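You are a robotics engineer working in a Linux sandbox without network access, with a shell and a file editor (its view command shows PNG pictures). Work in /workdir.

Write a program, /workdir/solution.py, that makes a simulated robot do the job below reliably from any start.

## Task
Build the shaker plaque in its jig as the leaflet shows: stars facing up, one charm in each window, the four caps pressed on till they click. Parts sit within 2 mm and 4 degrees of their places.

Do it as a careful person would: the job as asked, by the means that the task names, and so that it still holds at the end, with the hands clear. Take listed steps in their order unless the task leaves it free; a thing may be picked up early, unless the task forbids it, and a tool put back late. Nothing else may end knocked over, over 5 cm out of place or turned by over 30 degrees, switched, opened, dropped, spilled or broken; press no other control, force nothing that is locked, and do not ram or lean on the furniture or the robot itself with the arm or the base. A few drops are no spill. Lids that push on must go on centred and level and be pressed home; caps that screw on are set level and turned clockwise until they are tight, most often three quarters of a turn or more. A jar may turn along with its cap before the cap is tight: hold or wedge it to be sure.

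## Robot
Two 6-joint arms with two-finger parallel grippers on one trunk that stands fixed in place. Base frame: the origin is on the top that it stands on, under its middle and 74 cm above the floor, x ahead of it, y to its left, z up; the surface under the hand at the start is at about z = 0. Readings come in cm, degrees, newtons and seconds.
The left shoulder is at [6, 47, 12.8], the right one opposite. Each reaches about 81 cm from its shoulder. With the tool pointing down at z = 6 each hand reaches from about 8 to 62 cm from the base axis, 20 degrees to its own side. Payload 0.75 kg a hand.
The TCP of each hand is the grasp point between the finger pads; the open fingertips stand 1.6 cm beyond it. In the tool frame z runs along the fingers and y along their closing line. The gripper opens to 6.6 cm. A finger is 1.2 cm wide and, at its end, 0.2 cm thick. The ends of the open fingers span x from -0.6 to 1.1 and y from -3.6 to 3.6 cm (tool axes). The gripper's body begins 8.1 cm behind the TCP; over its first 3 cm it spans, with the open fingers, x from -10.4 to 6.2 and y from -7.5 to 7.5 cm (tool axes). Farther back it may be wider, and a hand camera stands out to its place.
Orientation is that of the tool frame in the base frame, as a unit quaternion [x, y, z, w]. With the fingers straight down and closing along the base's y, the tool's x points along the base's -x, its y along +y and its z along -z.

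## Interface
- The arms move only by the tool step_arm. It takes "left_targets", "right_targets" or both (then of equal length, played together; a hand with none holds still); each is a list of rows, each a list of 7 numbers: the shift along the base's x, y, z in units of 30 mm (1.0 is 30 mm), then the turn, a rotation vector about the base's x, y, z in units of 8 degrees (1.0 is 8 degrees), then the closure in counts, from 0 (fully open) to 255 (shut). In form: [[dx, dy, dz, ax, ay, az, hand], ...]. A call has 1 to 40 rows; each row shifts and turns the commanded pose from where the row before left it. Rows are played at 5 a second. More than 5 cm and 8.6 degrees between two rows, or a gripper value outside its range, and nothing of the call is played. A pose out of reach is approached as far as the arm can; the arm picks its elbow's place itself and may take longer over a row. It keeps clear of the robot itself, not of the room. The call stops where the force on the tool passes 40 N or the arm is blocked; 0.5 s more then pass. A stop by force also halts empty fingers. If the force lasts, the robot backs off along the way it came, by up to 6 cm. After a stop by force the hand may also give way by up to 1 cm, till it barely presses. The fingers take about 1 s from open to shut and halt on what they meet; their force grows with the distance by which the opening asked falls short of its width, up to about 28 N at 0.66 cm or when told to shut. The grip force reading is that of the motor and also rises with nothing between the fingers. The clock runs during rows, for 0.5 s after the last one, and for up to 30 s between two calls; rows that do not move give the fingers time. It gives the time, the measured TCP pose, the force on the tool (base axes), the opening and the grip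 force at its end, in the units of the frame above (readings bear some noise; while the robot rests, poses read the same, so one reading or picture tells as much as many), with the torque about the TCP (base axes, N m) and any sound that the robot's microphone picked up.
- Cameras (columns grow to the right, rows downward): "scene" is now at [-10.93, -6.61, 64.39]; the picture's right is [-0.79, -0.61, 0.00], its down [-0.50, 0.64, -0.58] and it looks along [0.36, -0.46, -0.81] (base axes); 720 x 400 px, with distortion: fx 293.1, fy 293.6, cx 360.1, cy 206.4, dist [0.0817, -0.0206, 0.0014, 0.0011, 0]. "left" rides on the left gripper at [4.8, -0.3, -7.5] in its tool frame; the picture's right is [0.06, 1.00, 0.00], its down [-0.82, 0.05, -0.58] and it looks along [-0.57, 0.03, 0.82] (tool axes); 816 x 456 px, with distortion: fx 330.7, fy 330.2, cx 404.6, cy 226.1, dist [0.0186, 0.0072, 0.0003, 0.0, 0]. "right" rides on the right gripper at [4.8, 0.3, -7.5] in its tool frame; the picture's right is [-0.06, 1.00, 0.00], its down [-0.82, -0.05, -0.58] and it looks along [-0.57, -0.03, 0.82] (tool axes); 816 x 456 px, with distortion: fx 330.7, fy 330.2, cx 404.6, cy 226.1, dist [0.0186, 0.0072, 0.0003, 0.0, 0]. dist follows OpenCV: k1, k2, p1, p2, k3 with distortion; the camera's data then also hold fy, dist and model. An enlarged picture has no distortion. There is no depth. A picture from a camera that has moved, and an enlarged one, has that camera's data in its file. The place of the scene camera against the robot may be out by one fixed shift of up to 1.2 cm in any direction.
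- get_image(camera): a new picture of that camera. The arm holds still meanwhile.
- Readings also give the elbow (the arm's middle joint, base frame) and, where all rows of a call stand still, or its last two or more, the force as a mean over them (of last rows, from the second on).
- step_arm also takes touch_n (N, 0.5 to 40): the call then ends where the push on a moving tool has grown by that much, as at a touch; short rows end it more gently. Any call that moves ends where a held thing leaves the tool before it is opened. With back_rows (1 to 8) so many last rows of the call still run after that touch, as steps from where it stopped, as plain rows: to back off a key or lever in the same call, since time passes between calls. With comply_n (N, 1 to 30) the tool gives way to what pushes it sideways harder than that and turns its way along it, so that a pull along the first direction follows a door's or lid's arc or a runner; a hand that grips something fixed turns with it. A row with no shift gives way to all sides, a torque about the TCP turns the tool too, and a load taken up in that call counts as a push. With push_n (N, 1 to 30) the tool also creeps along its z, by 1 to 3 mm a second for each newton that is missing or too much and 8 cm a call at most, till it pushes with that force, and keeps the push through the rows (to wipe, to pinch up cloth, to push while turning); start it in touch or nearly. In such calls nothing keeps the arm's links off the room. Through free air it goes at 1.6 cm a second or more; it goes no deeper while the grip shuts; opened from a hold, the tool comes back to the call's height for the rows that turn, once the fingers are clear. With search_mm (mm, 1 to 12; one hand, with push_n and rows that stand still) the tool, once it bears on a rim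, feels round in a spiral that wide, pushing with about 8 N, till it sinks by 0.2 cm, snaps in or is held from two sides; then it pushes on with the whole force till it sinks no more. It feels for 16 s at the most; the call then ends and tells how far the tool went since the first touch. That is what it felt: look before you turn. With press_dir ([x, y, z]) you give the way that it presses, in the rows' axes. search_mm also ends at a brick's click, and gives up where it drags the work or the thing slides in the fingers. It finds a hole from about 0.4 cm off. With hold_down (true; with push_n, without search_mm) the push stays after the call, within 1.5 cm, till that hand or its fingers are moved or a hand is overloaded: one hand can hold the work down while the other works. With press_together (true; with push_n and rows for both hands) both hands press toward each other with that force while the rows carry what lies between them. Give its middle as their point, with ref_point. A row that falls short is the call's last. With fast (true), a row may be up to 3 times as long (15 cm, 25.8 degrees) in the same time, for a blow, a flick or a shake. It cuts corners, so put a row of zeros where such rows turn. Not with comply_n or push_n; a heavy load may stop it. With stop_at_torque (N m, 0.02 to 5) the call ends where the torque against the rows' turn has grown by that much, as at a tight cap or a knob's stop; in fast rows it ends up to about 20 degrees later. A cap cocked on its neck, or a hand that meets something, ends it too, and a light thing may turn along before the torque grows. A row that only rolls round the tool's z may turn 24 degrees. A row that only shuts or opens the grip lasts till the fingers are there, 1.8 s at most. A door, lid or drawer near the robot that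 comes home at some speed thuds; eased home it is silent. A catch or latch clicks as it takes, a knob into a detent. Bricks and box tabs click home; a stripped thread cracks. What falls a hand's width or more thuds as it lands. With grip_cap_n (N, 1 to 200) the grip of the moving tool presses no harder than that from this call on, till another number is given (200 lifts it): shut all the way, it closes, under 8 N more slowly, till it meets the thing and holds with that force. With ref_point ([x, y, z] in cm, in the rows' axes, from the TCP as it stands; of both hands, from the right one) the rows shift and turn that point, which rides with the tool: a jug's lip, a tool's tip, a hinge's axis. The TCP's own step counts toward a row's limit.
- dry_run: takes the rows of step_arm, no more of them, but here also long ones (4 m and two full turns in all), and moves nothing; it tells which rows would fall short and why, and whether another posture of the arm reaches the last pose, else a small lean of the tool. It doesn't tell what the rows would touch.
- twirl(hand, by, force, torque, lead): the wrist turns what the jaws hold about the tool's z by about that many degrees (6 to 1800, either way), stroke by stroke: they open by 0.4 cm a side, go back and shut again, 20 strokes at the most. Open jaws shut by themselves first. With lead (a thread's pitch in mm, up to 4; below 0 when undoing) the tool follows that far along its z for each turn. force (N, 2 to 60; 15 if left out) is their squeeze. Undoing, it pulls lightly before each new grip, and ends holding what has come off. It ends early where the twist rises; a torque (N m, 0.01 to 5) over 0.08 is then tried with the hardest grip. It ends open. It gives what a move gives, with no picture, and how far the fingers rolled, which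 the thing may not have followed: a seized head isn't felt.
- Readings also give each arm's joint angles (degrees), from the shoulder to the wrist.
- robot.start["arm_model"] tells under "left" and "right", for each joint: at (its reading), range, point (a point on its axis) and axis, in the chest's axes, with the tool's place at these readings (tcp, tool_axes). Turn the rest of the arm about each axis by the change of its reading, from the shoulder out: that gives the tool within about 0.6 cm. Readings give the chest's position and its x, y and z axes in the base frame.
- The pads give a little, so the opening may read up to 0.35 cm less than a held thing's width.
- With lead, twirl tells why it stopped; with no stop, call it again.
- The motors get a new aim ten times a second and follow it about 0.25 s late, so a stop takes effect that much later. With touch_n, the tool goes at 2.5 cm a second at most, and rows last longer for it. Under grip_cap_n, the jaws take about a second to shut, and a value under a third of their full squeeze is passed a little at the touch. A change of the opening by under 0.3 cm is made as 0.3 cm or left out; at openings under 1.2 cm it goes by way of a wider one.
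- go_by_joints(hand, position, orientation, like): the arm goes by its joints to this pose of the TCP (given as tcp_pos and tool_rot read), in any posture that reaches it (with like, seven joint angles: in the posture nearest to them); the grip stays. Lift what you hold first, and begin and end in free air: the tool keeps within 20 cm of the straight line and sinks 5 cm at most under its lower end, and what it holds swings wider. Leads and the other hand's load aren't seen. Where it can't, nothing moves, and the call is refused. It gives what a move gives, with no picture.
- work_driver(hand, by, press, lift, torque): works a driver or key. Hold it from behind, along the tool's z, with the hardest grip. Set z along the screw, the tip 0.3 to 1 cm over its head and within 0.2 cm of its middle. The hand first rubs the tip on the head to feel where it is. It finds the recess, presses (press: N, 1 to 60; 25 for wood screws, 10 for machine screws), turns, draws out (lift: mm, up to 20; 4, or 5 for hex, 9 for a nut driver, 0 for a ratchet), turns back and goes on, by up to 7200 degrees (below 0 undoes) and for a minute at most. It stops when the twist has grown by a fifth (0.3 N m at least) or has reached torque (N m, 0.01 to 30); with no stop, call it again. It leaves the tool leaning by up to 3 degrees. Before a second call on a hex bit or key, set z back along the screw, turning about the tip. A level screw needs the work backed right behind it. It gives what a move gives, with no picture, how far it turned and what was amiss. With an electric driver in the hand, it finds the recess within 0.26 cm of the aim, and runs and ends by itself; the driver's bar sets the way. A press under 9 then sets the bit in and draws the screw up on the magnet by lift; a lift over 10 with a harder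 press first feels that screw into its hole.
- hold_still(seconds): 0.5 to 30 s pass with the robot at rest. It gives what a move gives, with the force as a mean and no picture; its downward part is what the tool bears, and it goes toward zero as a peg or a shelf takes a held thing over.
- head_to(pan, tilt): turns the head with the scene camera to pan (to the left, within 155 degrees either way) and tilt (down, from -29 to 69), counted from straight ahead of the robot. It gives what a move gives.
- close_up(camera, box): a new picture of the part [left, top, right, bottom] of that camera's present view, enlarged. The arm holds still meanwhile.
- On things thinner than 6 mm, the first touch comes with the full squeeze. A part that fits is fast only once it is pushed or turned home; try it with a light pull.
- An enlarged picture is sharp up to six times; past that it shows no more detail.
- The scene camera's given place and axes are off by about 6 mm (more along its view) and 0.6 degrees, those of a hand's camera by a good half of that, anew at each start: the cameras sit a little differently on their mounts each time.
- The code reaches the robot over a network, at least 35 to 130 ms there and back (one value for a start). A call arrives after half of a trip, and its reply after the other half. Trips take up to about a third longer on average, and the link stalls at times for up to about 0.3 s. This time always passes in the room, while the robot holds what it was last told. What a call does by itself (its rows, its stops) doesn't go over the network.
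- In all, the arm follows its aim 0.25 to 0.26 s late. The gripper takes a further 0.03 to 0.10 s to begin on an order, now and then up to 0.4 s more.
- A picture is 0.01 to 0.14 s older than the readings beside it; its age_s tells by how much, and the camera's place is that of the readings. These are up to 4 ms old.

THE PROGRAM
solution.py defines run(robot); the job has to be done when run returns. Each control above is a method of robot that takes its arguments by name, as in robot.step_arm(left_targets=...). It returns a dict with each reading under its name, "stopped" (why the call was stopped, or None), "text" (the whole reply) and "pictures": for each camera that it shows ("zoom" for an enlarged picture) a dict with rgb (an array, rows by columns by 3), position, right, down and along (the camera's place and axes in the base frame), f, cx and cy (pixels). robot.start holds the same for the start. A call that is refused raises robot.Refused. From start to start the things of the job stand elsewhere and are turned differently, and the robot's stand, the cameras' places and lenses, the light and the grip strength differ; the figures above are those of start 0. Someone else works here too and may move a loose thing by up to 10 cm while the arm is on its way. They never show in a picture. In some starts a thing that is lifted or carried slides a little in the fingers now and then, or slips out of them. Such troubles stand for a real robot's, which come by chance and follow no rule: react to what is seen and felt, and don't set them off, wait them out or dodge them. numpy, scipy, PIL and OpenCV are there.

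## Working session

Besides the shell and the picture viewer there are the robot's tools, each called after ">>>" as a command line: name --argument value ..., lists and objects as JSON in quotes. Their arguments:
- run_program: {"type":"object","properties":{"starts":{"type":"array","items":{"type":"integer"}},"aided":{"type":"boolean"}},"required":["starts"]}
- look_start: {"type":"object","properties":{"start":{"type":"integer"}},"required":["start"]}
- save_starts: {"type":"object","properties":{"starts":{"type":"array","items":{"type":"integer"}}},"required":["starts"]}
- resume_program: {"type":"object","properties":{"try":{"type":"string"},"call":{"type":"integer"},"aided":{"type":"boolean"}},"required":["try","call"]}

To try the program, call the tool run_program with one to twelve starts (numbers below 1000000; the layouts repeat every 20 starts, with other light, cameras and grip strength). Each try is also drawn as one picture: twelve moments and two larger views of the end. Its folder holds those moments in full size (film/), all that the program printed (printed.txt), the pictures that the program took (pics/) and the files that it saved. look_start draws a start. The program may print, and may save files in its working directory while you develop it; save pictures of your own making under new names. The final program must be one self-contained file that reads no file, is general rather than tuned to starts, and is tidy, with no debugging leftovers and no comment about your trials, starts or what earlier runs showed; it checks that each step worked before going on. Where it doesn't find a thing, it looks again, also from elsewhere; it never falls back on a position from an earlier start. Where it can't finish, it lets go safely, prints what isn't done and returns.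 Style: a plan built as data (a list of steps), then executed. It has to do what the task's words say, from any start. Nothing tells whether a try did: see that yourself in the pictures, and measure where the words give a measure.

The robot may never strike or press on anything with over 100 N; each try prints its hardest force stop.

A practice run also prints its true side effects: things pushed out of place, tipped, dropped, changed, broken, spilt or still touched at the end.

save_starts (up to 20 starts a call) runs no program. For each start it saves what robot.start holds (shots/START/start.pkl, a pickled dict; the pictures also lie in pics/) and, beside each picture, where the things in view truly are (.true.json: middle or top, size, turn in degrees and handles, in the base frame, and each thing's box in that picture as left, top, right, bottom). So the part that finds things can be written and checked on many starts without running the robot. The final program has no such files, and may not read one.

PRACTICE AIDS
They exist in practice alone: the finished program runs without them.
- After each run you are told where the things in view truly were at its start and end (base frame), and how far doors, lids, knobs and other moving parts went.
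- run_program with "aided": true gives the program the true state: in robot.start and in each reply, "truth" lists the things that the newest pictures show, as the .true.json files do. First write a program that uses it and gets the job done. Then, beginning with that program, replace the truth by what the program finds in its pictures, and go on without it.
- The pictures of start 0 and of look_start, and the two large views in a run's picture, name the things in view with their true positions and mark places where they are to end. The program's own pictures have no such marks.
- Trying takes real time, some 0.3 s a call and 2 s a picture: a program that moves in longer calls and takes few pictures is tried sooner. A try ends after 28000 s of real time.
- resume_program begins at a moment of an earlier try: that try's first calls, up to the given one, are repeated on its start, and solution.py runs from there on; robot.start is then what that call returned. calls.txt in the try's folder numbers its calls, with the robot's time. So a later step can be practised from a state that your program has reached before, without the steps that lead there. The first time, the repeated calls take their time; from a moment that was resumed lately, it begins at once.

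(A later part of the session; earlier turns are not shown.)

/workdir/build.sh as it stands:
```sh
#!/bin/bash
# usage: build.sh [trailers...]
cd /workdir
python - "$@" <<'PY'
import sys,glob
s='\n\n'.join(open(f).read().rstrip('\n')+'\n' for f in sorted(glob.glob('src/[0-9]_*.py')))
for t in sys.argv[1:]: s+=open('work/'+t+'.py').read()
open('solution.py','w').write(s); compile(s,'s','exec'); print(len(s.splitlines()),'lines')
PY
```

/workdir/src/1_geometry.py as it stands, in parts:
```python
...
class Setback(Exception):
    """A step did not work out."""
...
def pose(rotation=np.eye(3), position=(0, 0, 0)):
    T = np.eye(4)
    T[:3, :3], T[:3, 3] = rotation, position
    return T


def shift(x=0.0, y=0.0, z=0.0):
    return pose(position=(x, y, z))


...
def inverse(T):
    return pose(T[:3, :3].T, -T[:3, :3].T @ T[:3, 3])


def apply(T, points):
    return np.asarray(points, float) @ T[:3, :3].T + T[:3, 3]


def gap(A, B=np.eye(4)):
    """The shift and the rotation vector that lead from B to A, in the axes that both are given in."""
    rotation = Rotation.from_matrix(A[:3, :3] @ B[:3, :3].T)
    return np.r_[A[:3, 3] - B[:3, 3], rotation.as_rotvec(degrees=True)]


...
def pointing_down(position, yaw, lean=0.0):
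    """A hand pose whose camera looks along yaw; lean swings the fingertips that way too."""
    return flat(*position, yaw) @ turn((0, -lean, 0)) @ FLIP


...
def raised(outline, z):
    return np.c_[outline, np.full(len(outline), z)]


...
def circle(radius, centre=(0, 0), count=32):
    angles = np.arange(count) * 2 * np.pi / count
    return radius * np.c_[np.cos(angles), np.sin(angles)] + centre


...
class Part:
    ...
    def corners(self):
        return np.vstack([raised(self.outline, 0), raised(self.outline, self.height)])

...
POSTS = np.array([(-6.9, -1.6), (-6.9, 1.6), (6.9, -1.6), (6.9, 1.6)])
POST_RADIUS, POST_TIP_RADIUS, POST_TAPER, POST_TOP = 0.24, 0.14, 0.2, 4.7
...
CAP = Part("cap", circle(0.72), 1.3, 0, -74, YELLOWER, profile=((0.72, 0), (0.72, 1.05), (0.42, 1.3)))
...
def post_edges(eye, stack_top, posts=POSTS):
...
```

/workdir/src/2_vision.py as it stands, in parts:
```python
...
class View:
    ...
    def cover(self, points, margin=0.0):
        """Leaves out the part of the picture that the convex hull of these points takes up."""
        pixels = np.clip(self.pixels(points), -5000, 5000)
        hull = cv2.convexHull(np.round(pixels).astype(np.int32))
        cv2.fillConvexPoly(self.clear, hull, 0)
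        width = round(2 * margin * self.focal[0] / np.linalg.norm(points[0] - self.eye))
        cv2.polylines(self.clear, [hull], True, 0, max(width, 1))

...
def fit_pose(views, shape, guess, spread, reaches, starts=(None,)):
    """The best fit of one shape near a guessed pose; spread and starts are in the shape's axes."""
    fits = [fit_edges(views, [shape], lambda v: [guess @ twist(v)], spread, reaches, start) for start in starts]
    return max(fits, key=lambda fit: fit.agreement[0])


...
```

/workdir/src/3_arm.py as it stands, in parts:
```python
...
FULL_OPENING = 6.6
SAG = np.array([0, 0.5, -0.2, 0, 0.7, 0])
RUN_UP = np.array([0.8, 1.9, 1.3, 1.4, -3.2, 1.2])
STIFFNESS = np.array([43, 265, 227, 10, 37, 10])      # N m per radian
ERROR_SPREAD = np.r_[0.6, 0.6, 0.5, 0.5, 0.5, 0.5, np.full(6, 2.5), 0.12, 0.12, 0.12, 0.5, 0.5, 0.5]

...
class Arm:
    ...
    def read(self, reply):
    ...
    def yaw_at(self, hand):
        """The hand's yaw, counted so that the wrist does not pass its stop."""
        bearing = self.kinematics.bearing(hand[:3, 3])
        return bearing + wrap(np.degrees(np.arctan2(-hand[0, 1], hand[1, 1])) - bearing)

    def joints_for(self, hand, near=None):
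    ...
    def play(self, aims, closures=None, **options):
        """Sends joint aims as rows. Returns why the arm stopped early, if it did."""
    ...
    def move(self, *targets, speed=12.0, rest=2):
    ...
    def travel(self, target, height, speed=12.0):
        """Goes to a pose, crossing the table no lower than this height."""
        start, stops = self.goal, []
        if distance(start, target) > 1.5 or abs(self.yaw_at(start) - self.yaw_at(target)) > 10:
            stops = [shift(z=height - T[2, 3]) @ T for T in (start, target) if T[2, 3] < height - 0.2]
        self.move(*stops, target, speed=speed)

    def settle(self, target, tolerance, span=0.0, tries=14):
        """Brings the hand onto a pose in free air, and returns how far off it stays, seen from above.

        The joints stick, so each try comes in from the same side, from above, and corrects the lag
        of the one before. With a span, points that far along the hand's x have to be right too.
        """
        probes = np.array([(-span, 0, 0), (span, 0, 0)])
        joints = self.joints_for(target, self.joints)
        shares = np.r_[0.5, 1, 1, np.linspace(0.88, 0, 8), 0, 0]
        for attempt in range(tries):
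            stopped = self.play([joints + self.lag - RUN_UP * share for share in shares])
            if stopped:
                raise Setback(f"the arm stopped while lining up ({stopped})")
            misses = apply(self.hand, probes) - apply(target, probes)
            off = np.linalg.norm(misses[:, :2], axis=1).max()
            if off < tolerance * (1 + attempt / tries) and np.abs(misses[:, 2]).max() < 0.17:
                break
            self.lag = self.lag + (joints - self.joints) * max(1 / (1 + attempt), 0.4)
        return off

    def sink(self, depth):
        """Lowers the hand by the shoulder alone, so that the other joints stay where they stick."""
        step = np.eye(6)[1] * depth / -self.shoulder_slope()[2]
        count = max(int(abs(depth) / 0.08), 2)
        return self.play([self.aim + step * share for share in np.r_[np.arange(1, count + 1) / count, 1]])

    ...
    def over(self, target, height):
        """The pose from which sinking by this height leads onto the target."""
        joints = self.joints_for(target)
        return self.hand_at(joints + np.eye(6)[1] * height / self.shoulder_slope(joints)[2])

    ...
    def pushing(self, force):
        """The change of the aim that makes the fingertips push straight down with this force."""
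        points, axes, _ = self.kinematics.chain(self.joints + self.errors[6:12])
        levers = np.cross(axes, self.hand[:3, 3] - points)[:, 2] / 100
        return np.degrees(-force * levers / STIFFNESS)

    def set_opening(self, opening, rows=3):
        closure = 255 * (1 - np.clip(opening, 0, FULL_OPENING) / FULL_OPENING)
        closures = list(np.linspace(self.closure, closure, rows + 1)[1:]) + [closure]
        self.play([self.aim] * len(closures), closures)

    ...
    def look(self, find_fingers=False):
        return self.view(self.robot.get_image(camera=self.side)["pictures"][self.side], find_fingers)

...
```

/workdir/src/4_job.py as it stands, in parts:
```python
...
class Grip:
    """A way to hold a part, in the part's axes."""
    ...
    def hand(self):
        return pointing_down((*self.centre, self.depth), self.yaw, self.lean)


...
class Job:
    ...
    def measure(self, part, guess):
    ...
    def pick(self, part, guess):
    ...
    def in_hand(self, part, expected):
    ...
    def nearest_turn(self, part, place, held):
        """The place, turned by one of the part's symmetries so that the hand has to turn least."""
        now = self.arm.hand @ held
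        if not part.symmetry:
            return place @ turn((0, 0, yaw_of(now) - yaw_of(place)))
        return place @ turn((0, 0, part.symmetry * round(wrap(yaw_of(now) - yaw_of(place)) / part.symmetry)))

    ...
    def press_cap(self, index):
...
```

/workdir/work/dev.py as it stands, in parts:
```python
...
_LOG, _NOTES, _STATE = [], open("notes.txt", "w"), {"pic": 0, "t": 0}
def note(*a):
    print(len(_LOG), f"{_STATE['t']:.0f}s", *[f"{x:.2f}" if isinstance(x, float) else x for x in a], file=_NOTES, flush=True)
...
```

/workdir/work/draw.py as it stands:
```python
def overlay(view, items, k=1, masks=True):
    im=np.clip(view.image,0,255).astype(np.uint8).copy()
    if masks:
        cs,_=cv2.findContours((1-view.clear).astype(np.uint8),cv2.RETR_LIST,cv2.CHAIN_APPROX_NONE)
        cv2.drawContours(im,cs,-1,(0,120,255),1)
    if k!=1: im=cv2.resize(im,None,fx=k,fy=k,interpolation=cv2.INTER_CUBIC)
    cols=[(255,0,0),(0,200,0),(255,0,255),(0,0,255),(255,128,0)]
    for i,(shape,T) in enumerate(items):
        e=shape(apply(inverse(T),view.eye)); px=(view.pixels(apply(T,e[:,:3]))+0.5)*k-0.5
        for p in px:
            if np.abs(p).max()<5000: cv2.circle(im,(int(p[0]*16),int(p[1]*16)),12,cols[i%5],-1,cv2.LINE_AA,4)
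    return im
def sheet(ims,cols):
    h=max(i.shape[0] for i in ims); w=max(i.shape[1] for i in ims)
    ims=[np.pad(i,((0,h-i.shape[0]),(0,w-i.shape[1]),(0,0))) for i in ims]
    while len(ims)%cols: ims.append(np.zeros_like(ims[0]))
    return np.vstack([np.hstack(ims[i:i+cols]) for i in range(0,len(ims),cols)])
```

```bash
cd /workdir && cat src/4_job.py; for f in dev aid resume; do echo "#### $f"; cat work/$f.py; done; echo '#### lib'; cat work/lib.py
```

```text
# ---------------------------------------------------------------- the job

TRAVEL_HEIGHT = 8.0
CALIBRATION_POSES = (   # where the fingertips are from the jig's middle; the hand's yaw and lean
    ((0, -7, 15), 90, 0), ((0, -6, 8), 90, 0), ((3, -6, 10), 130, 0), ((-3, -3, 10), 45, 0), ((0, 0, 9), 0, 0),
    ((-4, 0, 14), 0, 15), ((0, 7, 9), -70, 0),
)


@dataclass
class Grip:
    """A way to hold a part, in the part's axes."""
    width: float
    depth: float        # height of the fingertips over the part's underside
    yaw: float
    centre: tuple = (0, 0)
    lean: float = 0.0
    cost: float = 0.0

    @property
    def hand(self):
        return pointing_down((*self.centre, self.depth), self.yaw, self.lean)


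def across(depth):
    return [Grip(5.0, depth, yaw) for yaw in (0, 180)]


GRIPS = {
    BOARD: across(-0.25),
    SPACER: [Grip(4.8, 0.4, yaw, lean=lean, cost=-lean) for yaw in (-90, 90) for lean in (0, -10, -20)],
    PANE: across(-0.25),
    FRONT: across(-0.2),
    STAR: [Grip(2.17, 0.55, yaw + flip, 0.165 * heading(yaw + 90)[:2]) for yaw in range(0, 360, 72) for flip in (0, 180)],
    HEART: [Grip(2.08, 0.55, yaw) for yaw in (0, 180)] + [Grip(2.3, 0.55, yaw, (0, 0.4), cost=40) for yaw in (-90, 90)],
    DISC: [Grip(2.3, 0.55, yaw) for yaw in range(0, 360, 15)],
    CAP: [Grip(1.44, 0.3, yaw) for yaw in range(0, 360, 15)],
}


def viewpoint(part, place, yaw, height):
    """A hand pose from which the camera sees the whole of a part."""
    behind = -((apply(place, part.corners()) - place[:3, 3]) @ heading(yaw)).min()
    return pointing_down(place[:3, 3] * (1, 1, 0) - max(behind - 3.8, 0) * heading(yaw) + height * UP, yaw)


class Job:
    def __init__(self, robot):
        self.robot = robot
        self.arm = Arm(robot, "right")
        self.jig = None
        self.back = None
        self.places = {}
        self.stack_top = BACK_TOP

    def clear_left_arm(self):
        left = Arm(self.robot, "left")
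        if left.hand[1, 3] < 30:
            left.move(pointing_down((30, 42, 24), 0), speed=15)

    def jig_shapes(self):
        return [lambda eye: jig_edges(eye, self.stack_top), lambda eye: post_edges(eye, self.stack_top)]

    def fit_jig(self, views, guess, spread, reaches):
        def place(values):
            jig = guess @ twist(values[:6])
            return [jig, jig @ flat(values[6], values[7], 0, values[8])]

        return fit_edges(views, self.jig_shapes(), place, np.r_[spread, 0.05, 0.05, 0.3], reaches)

    def calibrate(self):
        arm = self.arm
        for index, (offset, yaw, lean) in enumerate(CALIBRATION_POSES):
            arm.travel(pointing_down(self.jig[:3, 3] + offset, yaw, lean), TRAVEL_HEIGHT)
            view = arm.look(find_fingers=True)
            middle = self.jig[:2, 3]
            chart = Chart([view], middle - 16, middle + 16, JIG_TOP, 5)
            _, guess = chart.find(JIG, yaw_of(self.jig) + np.arange(-10, 11, 2))[0]
            fit = self.fit_jig([view], guess, (0.7, 0.7, 0.7, 3, 3, 3), (1.2, 0.8, 0.5, 0.3, 0.15, 0.1))
            note("calib", index, fit.agreement, gap(fit.poses[0], self.jig), fit.values[6:], arm.finger_match)
            if fit.agreement[0] > 0.5:
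                doubt = np.linalg.inv(fit.information)[:6, :6]
                arm.calibrate(view.joints, fit.poses[0], self.jig, np.linalg.inv(doubt))
        note("errors", arm.errors)

    def look_at_posts(self, yaw):
        arm = self.arm
        arm.travel(viewpoint(JIG, self.jig, yaw, 8), TRAVEL_HEIGHT)
        wide = arm.look()
        ends = [apply(self.jig, raised(rectangle(5, 9, x), 3)) for x in (-8, 8)]
        views = [wide] + [arm.zoom(wide, end) for end in ends]
        fit = self.fit_jig(views, self.jig, (0.1, 0.1, 0.1, 0.2, 0.2, 0.3), (0.3, 0.15, 0.08, 0.05))
        note("posts", fit.agreement, fit.values)
        self.back = fit.poses[1]

    def measure(self, part, guess):
        arm = self.arm
        wide = arm.look()
        reach = part.radius + 3
        chart = Chart([wide], guess[:2, 3] - reach, guess[:2, 3] + reach, guess[2, 3] + part.height,
                      6 if part.is_layer else 16)
        score, guess = chart.find(part)[0]
        spread = (0.3, 0.3, 0.15, 0.3, 0.3, 4)
        fit = fit_pose([wide], part.edges, guess, spread, (0.5, 0.3, 0.15, 0.08))
        if not part.is_layer:
            zoom = arm.zoom(wide, apply(fit.poses[0], part.corners() * 1.4))
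            fit = fit_pose([zoom], part.edges, guess, spread, (0.15, 0.08, 0.04), (fit.values,))
        note("measure", part.name, score, fit.agreement, fit.values, fit.poses[0][:3, 3], yaw_of(fit.poses[0]))
        return flat(*fit.poses[0][:3, 3], yaw_of(fit.poses[0]))

    def choose_grip(self, part, found):
        arm = self.arm
        bearing = arm.kinematics.bearing(found[:3, 3])
        options = []
        for grip in GRIPS[part]:
            hand = found @ grip.hand
            liking = abs(wrap(arm.yaw_at(hand) - (45 if part.is_layer else bearing))) + grip.cost
            options.append((liking, grip))
        for _, grip in sorted(options, key=lambda option: option[0]):
            if arm.may_go(found @ grip.hand):
                return grip
        raise Setback(f"the {part.name} is out of reach")

    def pick(self, part, guess):
        arm = self.arm
        grip = self.choose_grip(part, guess)
        arm.travel(viewpoint(part, guess, arm.yaw_at(guess @ grip.hand), 8), TRAVEL_HEIGHT)
        found = self.measure(part, guess)
        grip = self.choose_grip(part, found)
        hand = found @ grip.hand
        if not part.is_layer:
            arm.travel(shift(z=2.5) @ hand, TRAVEL_HEIGHT)
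            again = self.measure(part, found)
            found = flat(*again[:3, 3], yaw_of(found) + (wrap(yaw_of(again) - yaw_of(found), part.symmetry) if part.symmetry else 0))
            hand = found @ grip.hand
        arm.set_opening(min(grip.width + 1.6, FULL_OPENING))
        over = arm.over(hand, 0.9 if part is SPACER else 0.6)
        arm.travel(shift(z=1) @ over, arm.goal[2, 3], speed=8)
        off = arm.settle(over, 0.1, 3 * part.is_layer)
        arm.sink_to(hand[2, 3])
        note("at grip", off, gap(arm.hand, hand))
        arm.set_opening(0, 6)
        note("shut", arm.opening, arm.squeeze, gap(arm.hand, hand))
        held = inverse(arm.hand) @ found
        held[1, 3] = inverse(grip.hand)[1, 3]
        arm.move(shift(z=POST_TOP + 1.5 - found[2, 3]) @ arm.goal, speed=6)
        return held, grip

    def in_hand(self, part, expected):
        arm = self.arm
        wide = arm.look()
        guess = wide.hand @ expected
        if part.is_layer:
            spread = (0.3, 0.2, 0.15, 1.5, 2, 1.5)
            ends = [apply(guess, raised(rectangle(6, 6.5, x), 0)) for x in (-6, 6)]
            views = [wide] + [arm.zoom(wide, end) for end in ends if wide.shows(wide.pixels(end)).sum() > 0
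                              and apply(inverse(wide.hand), end)[:, 0].mean() < 4]
        else:
            spread = (0.15, 0.15, 0.1, 3, 3, 6)
            views = [arm.zoom(wide, apply(guess, part.corners() * 1.5))]
        fit = fit_pose(views, part.edges, guess, spread, (0.4, 0.25, 0.15, 0.08, 0.04))
        note("in hand", part.name, fit.agreement, fit.values, np.sqrt(np.diag(np.linalg.inv(fit.information))))
        return inverse(wide.hand) @ fit.poses[0]

    def nearest_turn(self, part, place, held):
        """The place, turned by one of the part's symmetries so that the hand has to turn least."""
        now = self.arm.hand @ held
        if not part.symmetry:
            return place @ turn((0, 0, yaw_of(now) - yaw_of(place)))
        return place @ turn((0, 0, part.symmetry * round(wrap(yaw_of(now) - yaw_of(place)) / part.symmetry)))

    def lay(self, layer):
        arm = self.arm
        self.look_at_posts(0 if layer is SPACER else 90)
        held, grip = self.pick(layer, self.places[layer])
        back = self.nearest_turn(layer, self.back, held)
        arm.travel(back @ shift(z=POST_TOP + 1.2) @ inverse(held), POST_TOP + 1.5)
        held = self.in_hand(layer, held)
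        entry = back @ shift(z=POST_TOP - 0.1) @ inverse(held)
        off = arm.settle(arm.over(entry, 0.45), 0.06, 7)
        arm.sink_to(entry[2, 3] - 0.2)
        note("entered", off, gap(arm.hand, entry), arm.force)
        drop = max(0.05 - grip.depth, 0.1)
        arm.move(shift(z=seat_height(layer) + drop - POST_TOP + 0.1) @ entry, speed=2.5)
        note("down", gap(arm.hand @ held, back @ shift(z=seat_height(layer))), arm.force)
        self.in_hand(layer, held)
        arm.set_opening(grip.width + 1.2)
        arm.move(shift(z=TRAVEL_HEIGHT - arm.goal[2, 3]) @ arm.goal, speed=8)
        arm.set_opening(FULL_OPENING)
        self.stack_top = seat_height(layer) + layer.height

    def drop_in(self, charm, window):
        arm = self.arm
        held, grip = self.pick(charm, self.places[charm])
        place = self.nearest_turn(charm, self.back @ shift(window, 0, seat_height(SPACER)), held)
        arm.travel(place @ shift(z=3.2) @ inverse(held), POST_TOP + 1.5)
        held = self.in_hand(charm, held)
        hand = place @ inverse(held)
        hand = shift(z=self.stack_top + 0.05 - hand[2, 3]) @ hand
        off = arm.settle(arm.over(hand, 0.8), 0.06)
        arm.sink_to(hand[2, 3])
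        note("at window", off, gap(arm.hand @ held, place), arm.force)
        arm.set_opening(grip.width + 0.7, 5)
        arm.move(shift(z=3) @ arm.goal, speed=6)
        arm.set_opening(FULL_OPENING)
        found = self.measure(charm, place)
        note("placed", gap(found, place))

    def press_cap(self, index):
        arm = self.arm
        held, grip = self.pick(CAP, self.caps[index])
        place = self.nearest_turn(CAP, self.back @ shift(*POSTS[index], POST_TOP), held)
        arm.travel(place @ shift(z=2.3) @ inverse(held), POST_TOP + 1.5)
        held = self.in_hand(CAP, held)
        held = pose(inverse(grip.hand)[:3, :3], held[:3, 3])
        place = self.nearest_turn(CAP, place, held)
        wide = arm.look()
        zoom = arm.zoom(wide, apply(place, raised(circle(0.8), -0.3)))
        for view in (wide, zoom):
            view.cover(apply(view.hand @ held, CAP.corners()), 0.05)
        fit = fit_pose([zoom], lambda eye: post_edges(eye, self.stack_top, [(0, 0)]), place @ shift(z=-POST_TOP),
                       (0.1, 0.1, 0.01, 0.01, 0.01, 0.01), (0.15, 0.08, 0.04))
        note("post", fit.agreement, fit.values)
        place = fit.poses[0] @ shift(z=POST_TOP)
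        entry = place @ shift(z=-0.1) @ inverse(held)
        off = arm.settle(arm.over(entry, 0.45), 0.04)
        arm.sink_to(entry[2, 3] - 0.15)
        note("entered", off, gap(arm.hand, entry), arm.force)
        base = arm.aim
        for force in (4, 8, 12, 16, 20, 25, 30):
            arm.play([base + arm.pushing(force)] * 3)
            note("push", force, gap(arm.hand, entry), arm.force, arm.reply["text"].split("right_elbow")[1].split("chest")[0][24:].replace("\n", " ")[60:])
        arm.play([base + arm.pushing(force) for force in (20, 10, 3, 3)])
        note("eased", gap(arm.hand, entry), arm.force)
        arm.set_opening(2.6)
        note("open", gap(arm.hand, entry), arm.force)
        arm.move(shift(z=3) @ arm.goal, speed=6)
        arm.set_opening(FULL_OPENING)
        self.measure(CAP, place @ shift(z=-0.7))


PLAN = [
    (Job.clear_left_arm,),
    (Job.calibrate,),
    (Job.lay, BOARD),
    (Job.lay, SPACER),
    (Job.drop_in, STAR, -4),
    (Job.drop_in, HEART, 0),
    (Job.drop_in, DISC, 4),
    (Job.lay, PANE),
    (Job.lay, FRONT),
    (Job.press_cap, 0),
    (Job.press_cap, 1),
    (Job.press_cap, 2),
    (Job.press_cap, 3),
]


def run(robot):
    job = Job(robot)
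    for step, *arguments in PLAN:
        step(job, *arguments)
#### dev


# ================================================================ development trailer
import pickle as _pickle, os as _os, time as _time, traceback as _tb
np.set_printoptions(precision=2, suppress=True, linewidth=200)
_LOG, _NOTES, _STATE = [], open("notes.txt", "w"), {"pic": 0, "t": 0}
def note(*a):
    print(len(_LOG), f"{_STATE['t']:.0f}s", *[f"{x:.2f}" if isinstance(x, float) else x for x in a], file=_NOTES, flush=True)
def _pack(r):
    r = dict(r)
    if r.get("pictures"):
        r["pictures"] = {k: dict(p, rgb=cv2.imencode(".png", np.asarray(p["rgb"]), [cv2.IMWRITE_PNG_COMPRESSION, 1])[1]) for k, p in r["pictures"].items()}
    return r
class _Spy:
    def __init__(s, robot):
        s._r, s.start, s.Refused = robot, robot.start, robot.Refused
        s._f = open("log.pkl", "wb"); _pickle.dump(("start", {}, _pack(robot.start)), s._f)
    def __getattr__(s, name):
        def call(**k):
            r = getattr(s._r, name)(**k)
            _LOG.append(name); _pickle.dump((name, k, _pack(r)), s._f); s._f.flush()
            _STATE["t"] = r.get("time_s", _STATE["t"])
            if r.get("truth"): _STATE["truth"] = r["truth"]
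            if r.get("stopped"): note("STOPPED", r["stopped"])
            for key in r:
                if "sound" in key or "hear" in key: note("SOUND", key, r[key])
            return r
        return call
_PARTS = {p.name: p for p in (JIG, BOARD, SPACER, PANE, FRONT, STAR, HEART, DISC, CAP)}
class _P(_pickle.Pickler):
    def persistent_id(s, o):
        if isinstance(o, Part): return "part:" + o.name
        if isinstance(o, _Spy): return "robot"
        if isinstance(o, type) and o.__module__ == Job.__module__: return "class:" + o.__name__
def _dump(o):
    if isinstance(o, Part): return ("part", o.name)
    if isinstance(o, _Spy): return ("robot",)
    if type(o).__module__ == Job.__module__: return ("obj", type(o).__name__, _dump(vars(o)))
    if isinstance(o, dict): return ("dict", [(_dump(k), _dump(v)) for k, v in o.items() if not (isinstance(k, str) and k == "pictures")])
    if isinstance(o, (list, tuple, set)): return ("seq", type(o), [_dump(v) for v in o])
    return ("raw", o)
def _load(d, robot):
    if d[0] == "part": return _PARTS[d[1]]
    if d[0] == "robot": return robot
    if d[0] == "obj":
        o = object.__new__(globals()[d[1]]); vars(o).update(_load(d[2], robot)); return o
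    if d[0] == "dict": return {_load(k, robot): _load(v, robot) for k, v in d[1]}
    if d[0] == "seq": return d[1](_load(v, robot) for v in d[2])
    return d[1]
def _wrap(k, step):
    def wrapped(job, *a):
        _pickle.dump(_dump(job), open(f"state{k}.pkl", "wb"))
        note("=====", k, step.__name__, *[getattr(x, "name", x) for x in a], "t", _STATE["t"])
        return step(job, *a)
    wrapped.__name__, wrapped.__doc__ = step.__name__, step.__doc__
    return wrapped
PLAN[:] = [(_wrap(k, step), *a) for k, (step, *a) in enumerate(PLAN)]
_run = run
def run(robot):
    try:
        _run(_Spy(robot))
    except Exception:
        note(_tb.format_exc()); raise
#### aid

def _aid(job):
    names = {"starry backing board": BOARD, "thick spacer frame": SPACER, "clear pane": PANE, "teal front frame": FRONT,
             "yellow star charm": STAR, "red heart charm": HEART, "pink disc charm": DISC}
    job.caps = []
    for t in _STATE["start_truth"]:
        x, y, z = t["centre"]
        if t["name"] in names:
            p = names[t["name"]]; job.places[p] = flat(x, y, REST_TOP if p.is_layer else 0, t["yaw"])
        if t["name"] == "plaque back": job.jig = flat(x, y, 0, t["yaw"])
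        if t["name"] == "brass press cap": job.caps.append(flat(x, y, 0, 0))
PLAN.insert(0, (_aid,))
_run2 = run
def run(robot):
    tr = robot.start["truth"]; _STATE["start_truth"] = tr["things"] if isinstance(tr, dict) else tr
    _run2(robot)
#### resume

_RUN, _STEP, _END = open("/workdir/work/resume.txt").read().split()
PLAN[:] = PLAN[int(_STEP):int(_END)]
def Job(robot, _J=Job):
    globals()["Job"] = _J
    return _load(_pickle.load(open(f"/workdir/runs/{_RUN}/state{_STEP}.pkl", "rb")), robot)
#### lib
"""Loads the src files into one namespace, with overlay helpers."""
import sys, glob, json, pickle, os
sys.path.insert(0,'/workdir/work')
_src=''.join(open(f).read()+'\n' for f in sorted(glob.glob('/workdir/src/[0-9]_*.py')))
exec(compile(_src,'sol','exec'))
exec(open('/workdir/work/draw.py').read())
from util import load, save
class FakeRobot:
    def __init__(s,start): s.start=start
def start_of(n): return pickle.load(open(f'/workdir/shots/{n%20}/start.pkl','rb'))
np.set_printoptions(precision=2,suppress=True,linewidth=200)
def note(*a):
    if VERBOSE[0]: print(CUR[0],*[f"{x:.2f}" if isinstance(x,float) else x for x in a])
VERBOSE=[True]; CUR=[0]
def unpack(r):
    r=dict(r)
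    if r.get('pictures'): r['pictures']={k:dict(p,rgb=cv2.imdecode(p['rgb'],1)) for k,p in r['pictures'].items()}
    return r
def read_log(run):
    f=open(glob.glob(f'/workdir/runs/{run}*/log.pkl')[0],'rb'); L=[]
    while True:
        try: L.append(pickle.load(f))
        except EOFError: return L
class End(BaseException): pass
class Replay:
    """Gives back the recorded replies; skips or repeats moves so as to stay in step with the pictures."""
    class Refused(Exception): pass
    def __init__(s,run,stop=10**9): s.L=read_log(run); s.start=unpack(s.L[0][2]); s.i=0; s.stop=stop; s.last=s.start
    def __getattr__(s,name):
        def call(**k):
            pic=name in('get_image','close_up')
            j=s.i+1
            if pic:
                while j<len(s.L) and s.L[j][0]!=name: j+=1
            elif j<len(s.L) and s.L[j][0] in('get_image','close_up'): return s.last
            if j>=len(s.L) or j>s.stop: raise End
            s.i=CUR[0]=j; r=unpack(s.L[j][2])
            if not pic: s.last=r
            return r
        return call
FITS=[]
_fe=fit_edges
def fit_edges(views,shapes,place,spread,reaches,start=None):
    f=_fe(views,shapes,place,spread,reaches,start)
    if KEEP[0](CUR[0]):
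        frozen=[[ (lambda e,E=sh(apply(inverse(T),v.eye)):E) for sh,T in zip(shapes,f.poses)] for v in views]
        FITS.append((CUR[0],views,frozen,f))
    return f
KEEP=[lambda i:False]
def show(name='a.png',cols=2,last=True,k=1):
    F=FITS
    if last: F=list({(f[0],len(f[2][0]),len(f[2][0][0](0))//60):f for f in FITS}.values())
    ims=[]
    for i,views,fr,f in F:
        for v,sh in zip(views,fr):
            im=overlay(v,list(zip(sh,f.poses)),k); cv2.putText(im,f'{i} {f.agreement}',(5,20),0,0.7,(255,255,0),2); ims.append(im)
    save('/workdir/work/'+name,sheet(ims,cols)); print(len(ims),'views')
def replay(run_,stop=10**9,keep=None,aid=False):
    if keep: KEEP[0]=lambda i:i in keep
    r=Replay(run_,stop)
    if aid and '_aid' not in globals():
        globals()['_STATE']={}; exec(open('/workdir/work/aid.py').read(),globals())
    try: run(r)
    except End: pass
    return r
```

```bash
cd /workdir && python - <<'PY'
import re
s=open('src/3_arm.py').read()
s=s.replace("RUN_UP = np.array([0.8, 1.9, 1.3, 1.4, -3.2, 1.2])\n","RUN_UP = np.array([0.8, 1.9, 1.3, 1.4, -3.2, 1.2])\nSTICTION = np.array([0.12, 0, 0.3, 0.16, -0.2, 0.13])\n")
old=s[s.index("    def settle("):s.index("    def sink(self")]
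new='''    def settle(self, target, tolerance, span=0.0, tries=14):
        """Brings the hand onto a pose in free air, and returns how far off it stays, seen from above.

        The joints stick, so each try comes in from above and from the same side, leaves all joints but
        the shoulder free of strain, and corrects the lag of the try before. The first try stays higher.
        With a span, points that far along the hand's x have to be right too.
        """
        probes = np.array([(-span, 0, 0), (span, 0, 0)])
        run_up = [STICTION - RUN_UP * share for share in np.r_[0.5, 1, 1, np.linspace(0.88, 0, 8), 0]]
        for attempt in range(tries):
            goal = target if attempt else shift(z=0.6) @ target
            joints = self.joints_for(goal, self.joints)
            stopped = self.play([joints + self.lag + offset for offset in run_up + [0, 0]])
            if stopped:
                raise Setback(f"the arm stopped while lining up ({stopped})")
            misses = apply(self.hand, probes) - apply(goal, probes)
            off = np.linalg.norm(misses[:, :2], axis=1).max()
            note("   try", gap(self.hand, goal), off)
            if attempt and off < tolerance * (1 + attempt / tries) and np.abs(misses[:, 2]).max() < 0.17:
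                break
            self.lag = self.lag + (joints - self.joints) * max(0.75 ** attempt, 0.4)
        return off

'''
s=s.replace(old,new)
open('src/3_arm.py','w').write(s)
s=open('src/4_job.py').read()
old=s[s.index("    def press_cap("):s.index("PLAN = [")]
new='''    def press_cap(self, index):
        arm = self.arm
        held, grip = self.pick(CAP, self.caps[index])
        place = self.nearest_turn(CAP, self.back @ shift(*POSTS[index], POST_TOP), held)
        arm.travel(place @ shift(z=3.2) @ inverse(held), POST_TOP + 1.5)
        held = self.in_hand(CAP, held)
        held = pose(inverse(grip.hand)[:3, :3], held[:3, 3])
        place = self.nearest_turn(CAP, place, held)
        wide = arm.look()
        zoom = arm.zoom(wide, apply(place, raised(circle(0.8), -0.3)))
        for view in (wide, zoom):
            view.cover(apply(view.hand @ held, CAP.corners()), 0.05)
        fit = fit_pose([zoom], lambda eye: post_edges(eye, self.stack_top, [(0, 0)]), place @ shift(z=-POST_TOP),
                       (0.1, 0.1, 0.01, 0.01, 0.01, 0.01), (0.15, 0.08, 0.04))
        note("post", fit.agreement, fit.values)
        place = fit.poses[0] @ shift(z=POST_TOP)
        entry = place @ inverse(held)
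        off = arm.settle(arm.over(entry, 0.4), 0.04)
        for z in (0.1, -0.15, -0.35):
            arm.sink(max(arm.hand[2, 3] - entry[2, 3] - z, 0.05))
            note("sunk", z, gap(arm.hand, entry), arm.force, truth_near(place))
        base = arm.aim
        for force in (4, 8, 12):
            arm.play([base + arm.pushing(force)] * 3)
            note("push", force, gap(arm.hand, entry), arm.force, truth_near(place))
        arm.play([base + arm.pushing(force) for force in (6, 2, 2)])
        arm.set_opening(2.6)
        arm.move(shift(z=3) @ arm.goal, speed=6)
        arm.set_opening(FULL_OPENING)
        found = self.measure(CAP, place @ shift(z=-0.5))
        arm.set_opening(0, 6)
        top = pointing_down((*place[:2, 3], found[2, 3] + CAP.height), arm.yaw_at(entry))
        arm.settle(arm.over(top, 0.4), 0.1)
        arm.sink(0.5)
        base = arm.aim
        for force in (5, 10, 15, 20, 25, 30, 35):
            arm.play([base + arm.pushing(force)] * 3)
            note("press", force, gap(arm.hand, top), arm.force, truth_near(place), [k for k in arm.reply if not k.startswith(("left", "right"))], arm.reply["text"][-150:].replace("\\n", " ") if force == 35 else "")
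        arm.play([base + arm.pushing(force) for force in (20, 10, 0)])
        arm.move(shift(z=3) @ arm.goal, speed=6)
        arm.set_opening(FULL_OPENING)
        self.measure(CAP, place @ shift(z=-0.7))
        note("end", truth_near(place))


'''
s=s.replace(old,new)
s=s.replace("CAP: [Grip(1.44, 0.3, yaw)","CAP: [Grip(1.44, 0.15, yaw)")
open('src/4_job.py','w').write(s)
s=open('work/dev.py').read()
s=s.replace("def _pack(r):",'''def truth_near(T, name="cap"):
    tr = _STATE.get("truth") or []
    tr = tr["things"] if isinstance(tr, dict) else tr
    c = [t for t in tr if name in t["name"]]
    if not c: return None
    t = min(c, key=lambda t: np.hypot(*(np.array(t["centre"][:2]) - T[:2, 3])))
    return np.array(t["centre"]), {k: v for k, v in t.items() if "tilt" in k}
def _pack(r):''')
open('work/dev.py','w').write(s)
PY
echo "011_start0 9 13" > work/resume.txt; ./build.sh dev resume; ls runs
```

```text
1163 lines
002_start0
003_start0
004_start0
004_start2
004_start8
005_start0
006_start0
006_start2
007_start17
007_start2
008_start0
009_start0
010_start0
011_start0
012_start0
012_start3
013_start0
```

>>> resume_program --try "011_start0" --call 206 --aided true

```text
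start 0: the program ran to its end; ended at 693 s after 211 calls; force stops 0; side effects: none; picture: runs/014_start0/film.png
truly, at the start (base frame, cm): starry backing board middle [38.2, -23.7, 1.6], turned -93.0 degrees; thick spacer frame middle [20.9, -43.7, 1.9], turned -90.0 degrees; clear pane middle [30.2, -43.4, 1.6], turned -95.0 degrees; teal front frame middle [39.2, -43.5, 1.6], turned -86.0 degrees; yellow star charm middle [44.6, -19.6, 0.5], turned -59.0 degrees; red heart charm middle [18.5, -8.8, 0.5], turned -78.0 degrees; pink disc charm middle [35.9, -10.8, 0.5], turned 73.0 degrees; brass press cap middle [40.2, -12.4, 0.7], turned -60.0 degrees; brass press cap middle [19.6, -29.6, 0.7], turned 78.0 degrees; brass press cap middle [34.1, -6.2, 0.7], turned 103.0 degrees; brass press cap middle [26.2, -1.0, 0.7], turned 68.0 degrees; keeper bar middle [38.9, 49.8, 0.5], turned -90.0 degrees; washi stand leaflet middle [58.3, 29.8, 13.3], turned -90.0 degrees; iron stand base middle [28.9, 29.8, 5.1], turned -90.0 degrees; wooden spindle middle [39.9, 20.8, 3.7], turned 90.0 degrees; plaque back middle [27.9, -23.2, 2.8], turned -90.0 degrees
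truly, at the end (base frame, cm): starry backing board middle [27.9, -23.4, 2.2], turned -90.0 degrees; thick spacer frame middle [27.8, -23.4, 2.8], turned -90.0 degrees; clear pane middle [27.8, -23.2, 3.5], turned -90.0 degrees; teal front frame middle [27.8, -23.2, 3.8], turned -90.0 degrees; yellow star charm middle [27.9, -19.3, 2.8], turned -90.0 degrees; red heart charm middle [20.9, -14.8, 0.5], turned -81.0 degrees; pink disc charm middle [27.8, -27.3, 2.8], turned 72.0 degrees; brass press cap middle [26.2, -16.4, 4.7], turned -60.0 degrees; brass press cap middle [29.4, -16.4, 4.7], turned 78.0 degrees; brass press cap middle [26.3, -30.2, 4.7], turned 102.0 degrees; brass press cap middle [29.5, -30.2, 4.7], turned 69.0 degrees; plaque back middle [27.9, -23.3, 2.8], turned -90.0 degrees; keeper bar middle [38.9, 49.8, 0.5], turned -90.0 degrees; washi stand leaflet middle [58.3, 29.8, 13.3], turned -90.0 degrees; iron stand base middle [28.9, 29.8, 5.1], turned -90.0 degrees; shaker plaque leaflet middle [58.3, -27.2, 13.3], turned -90.0 degrees
```

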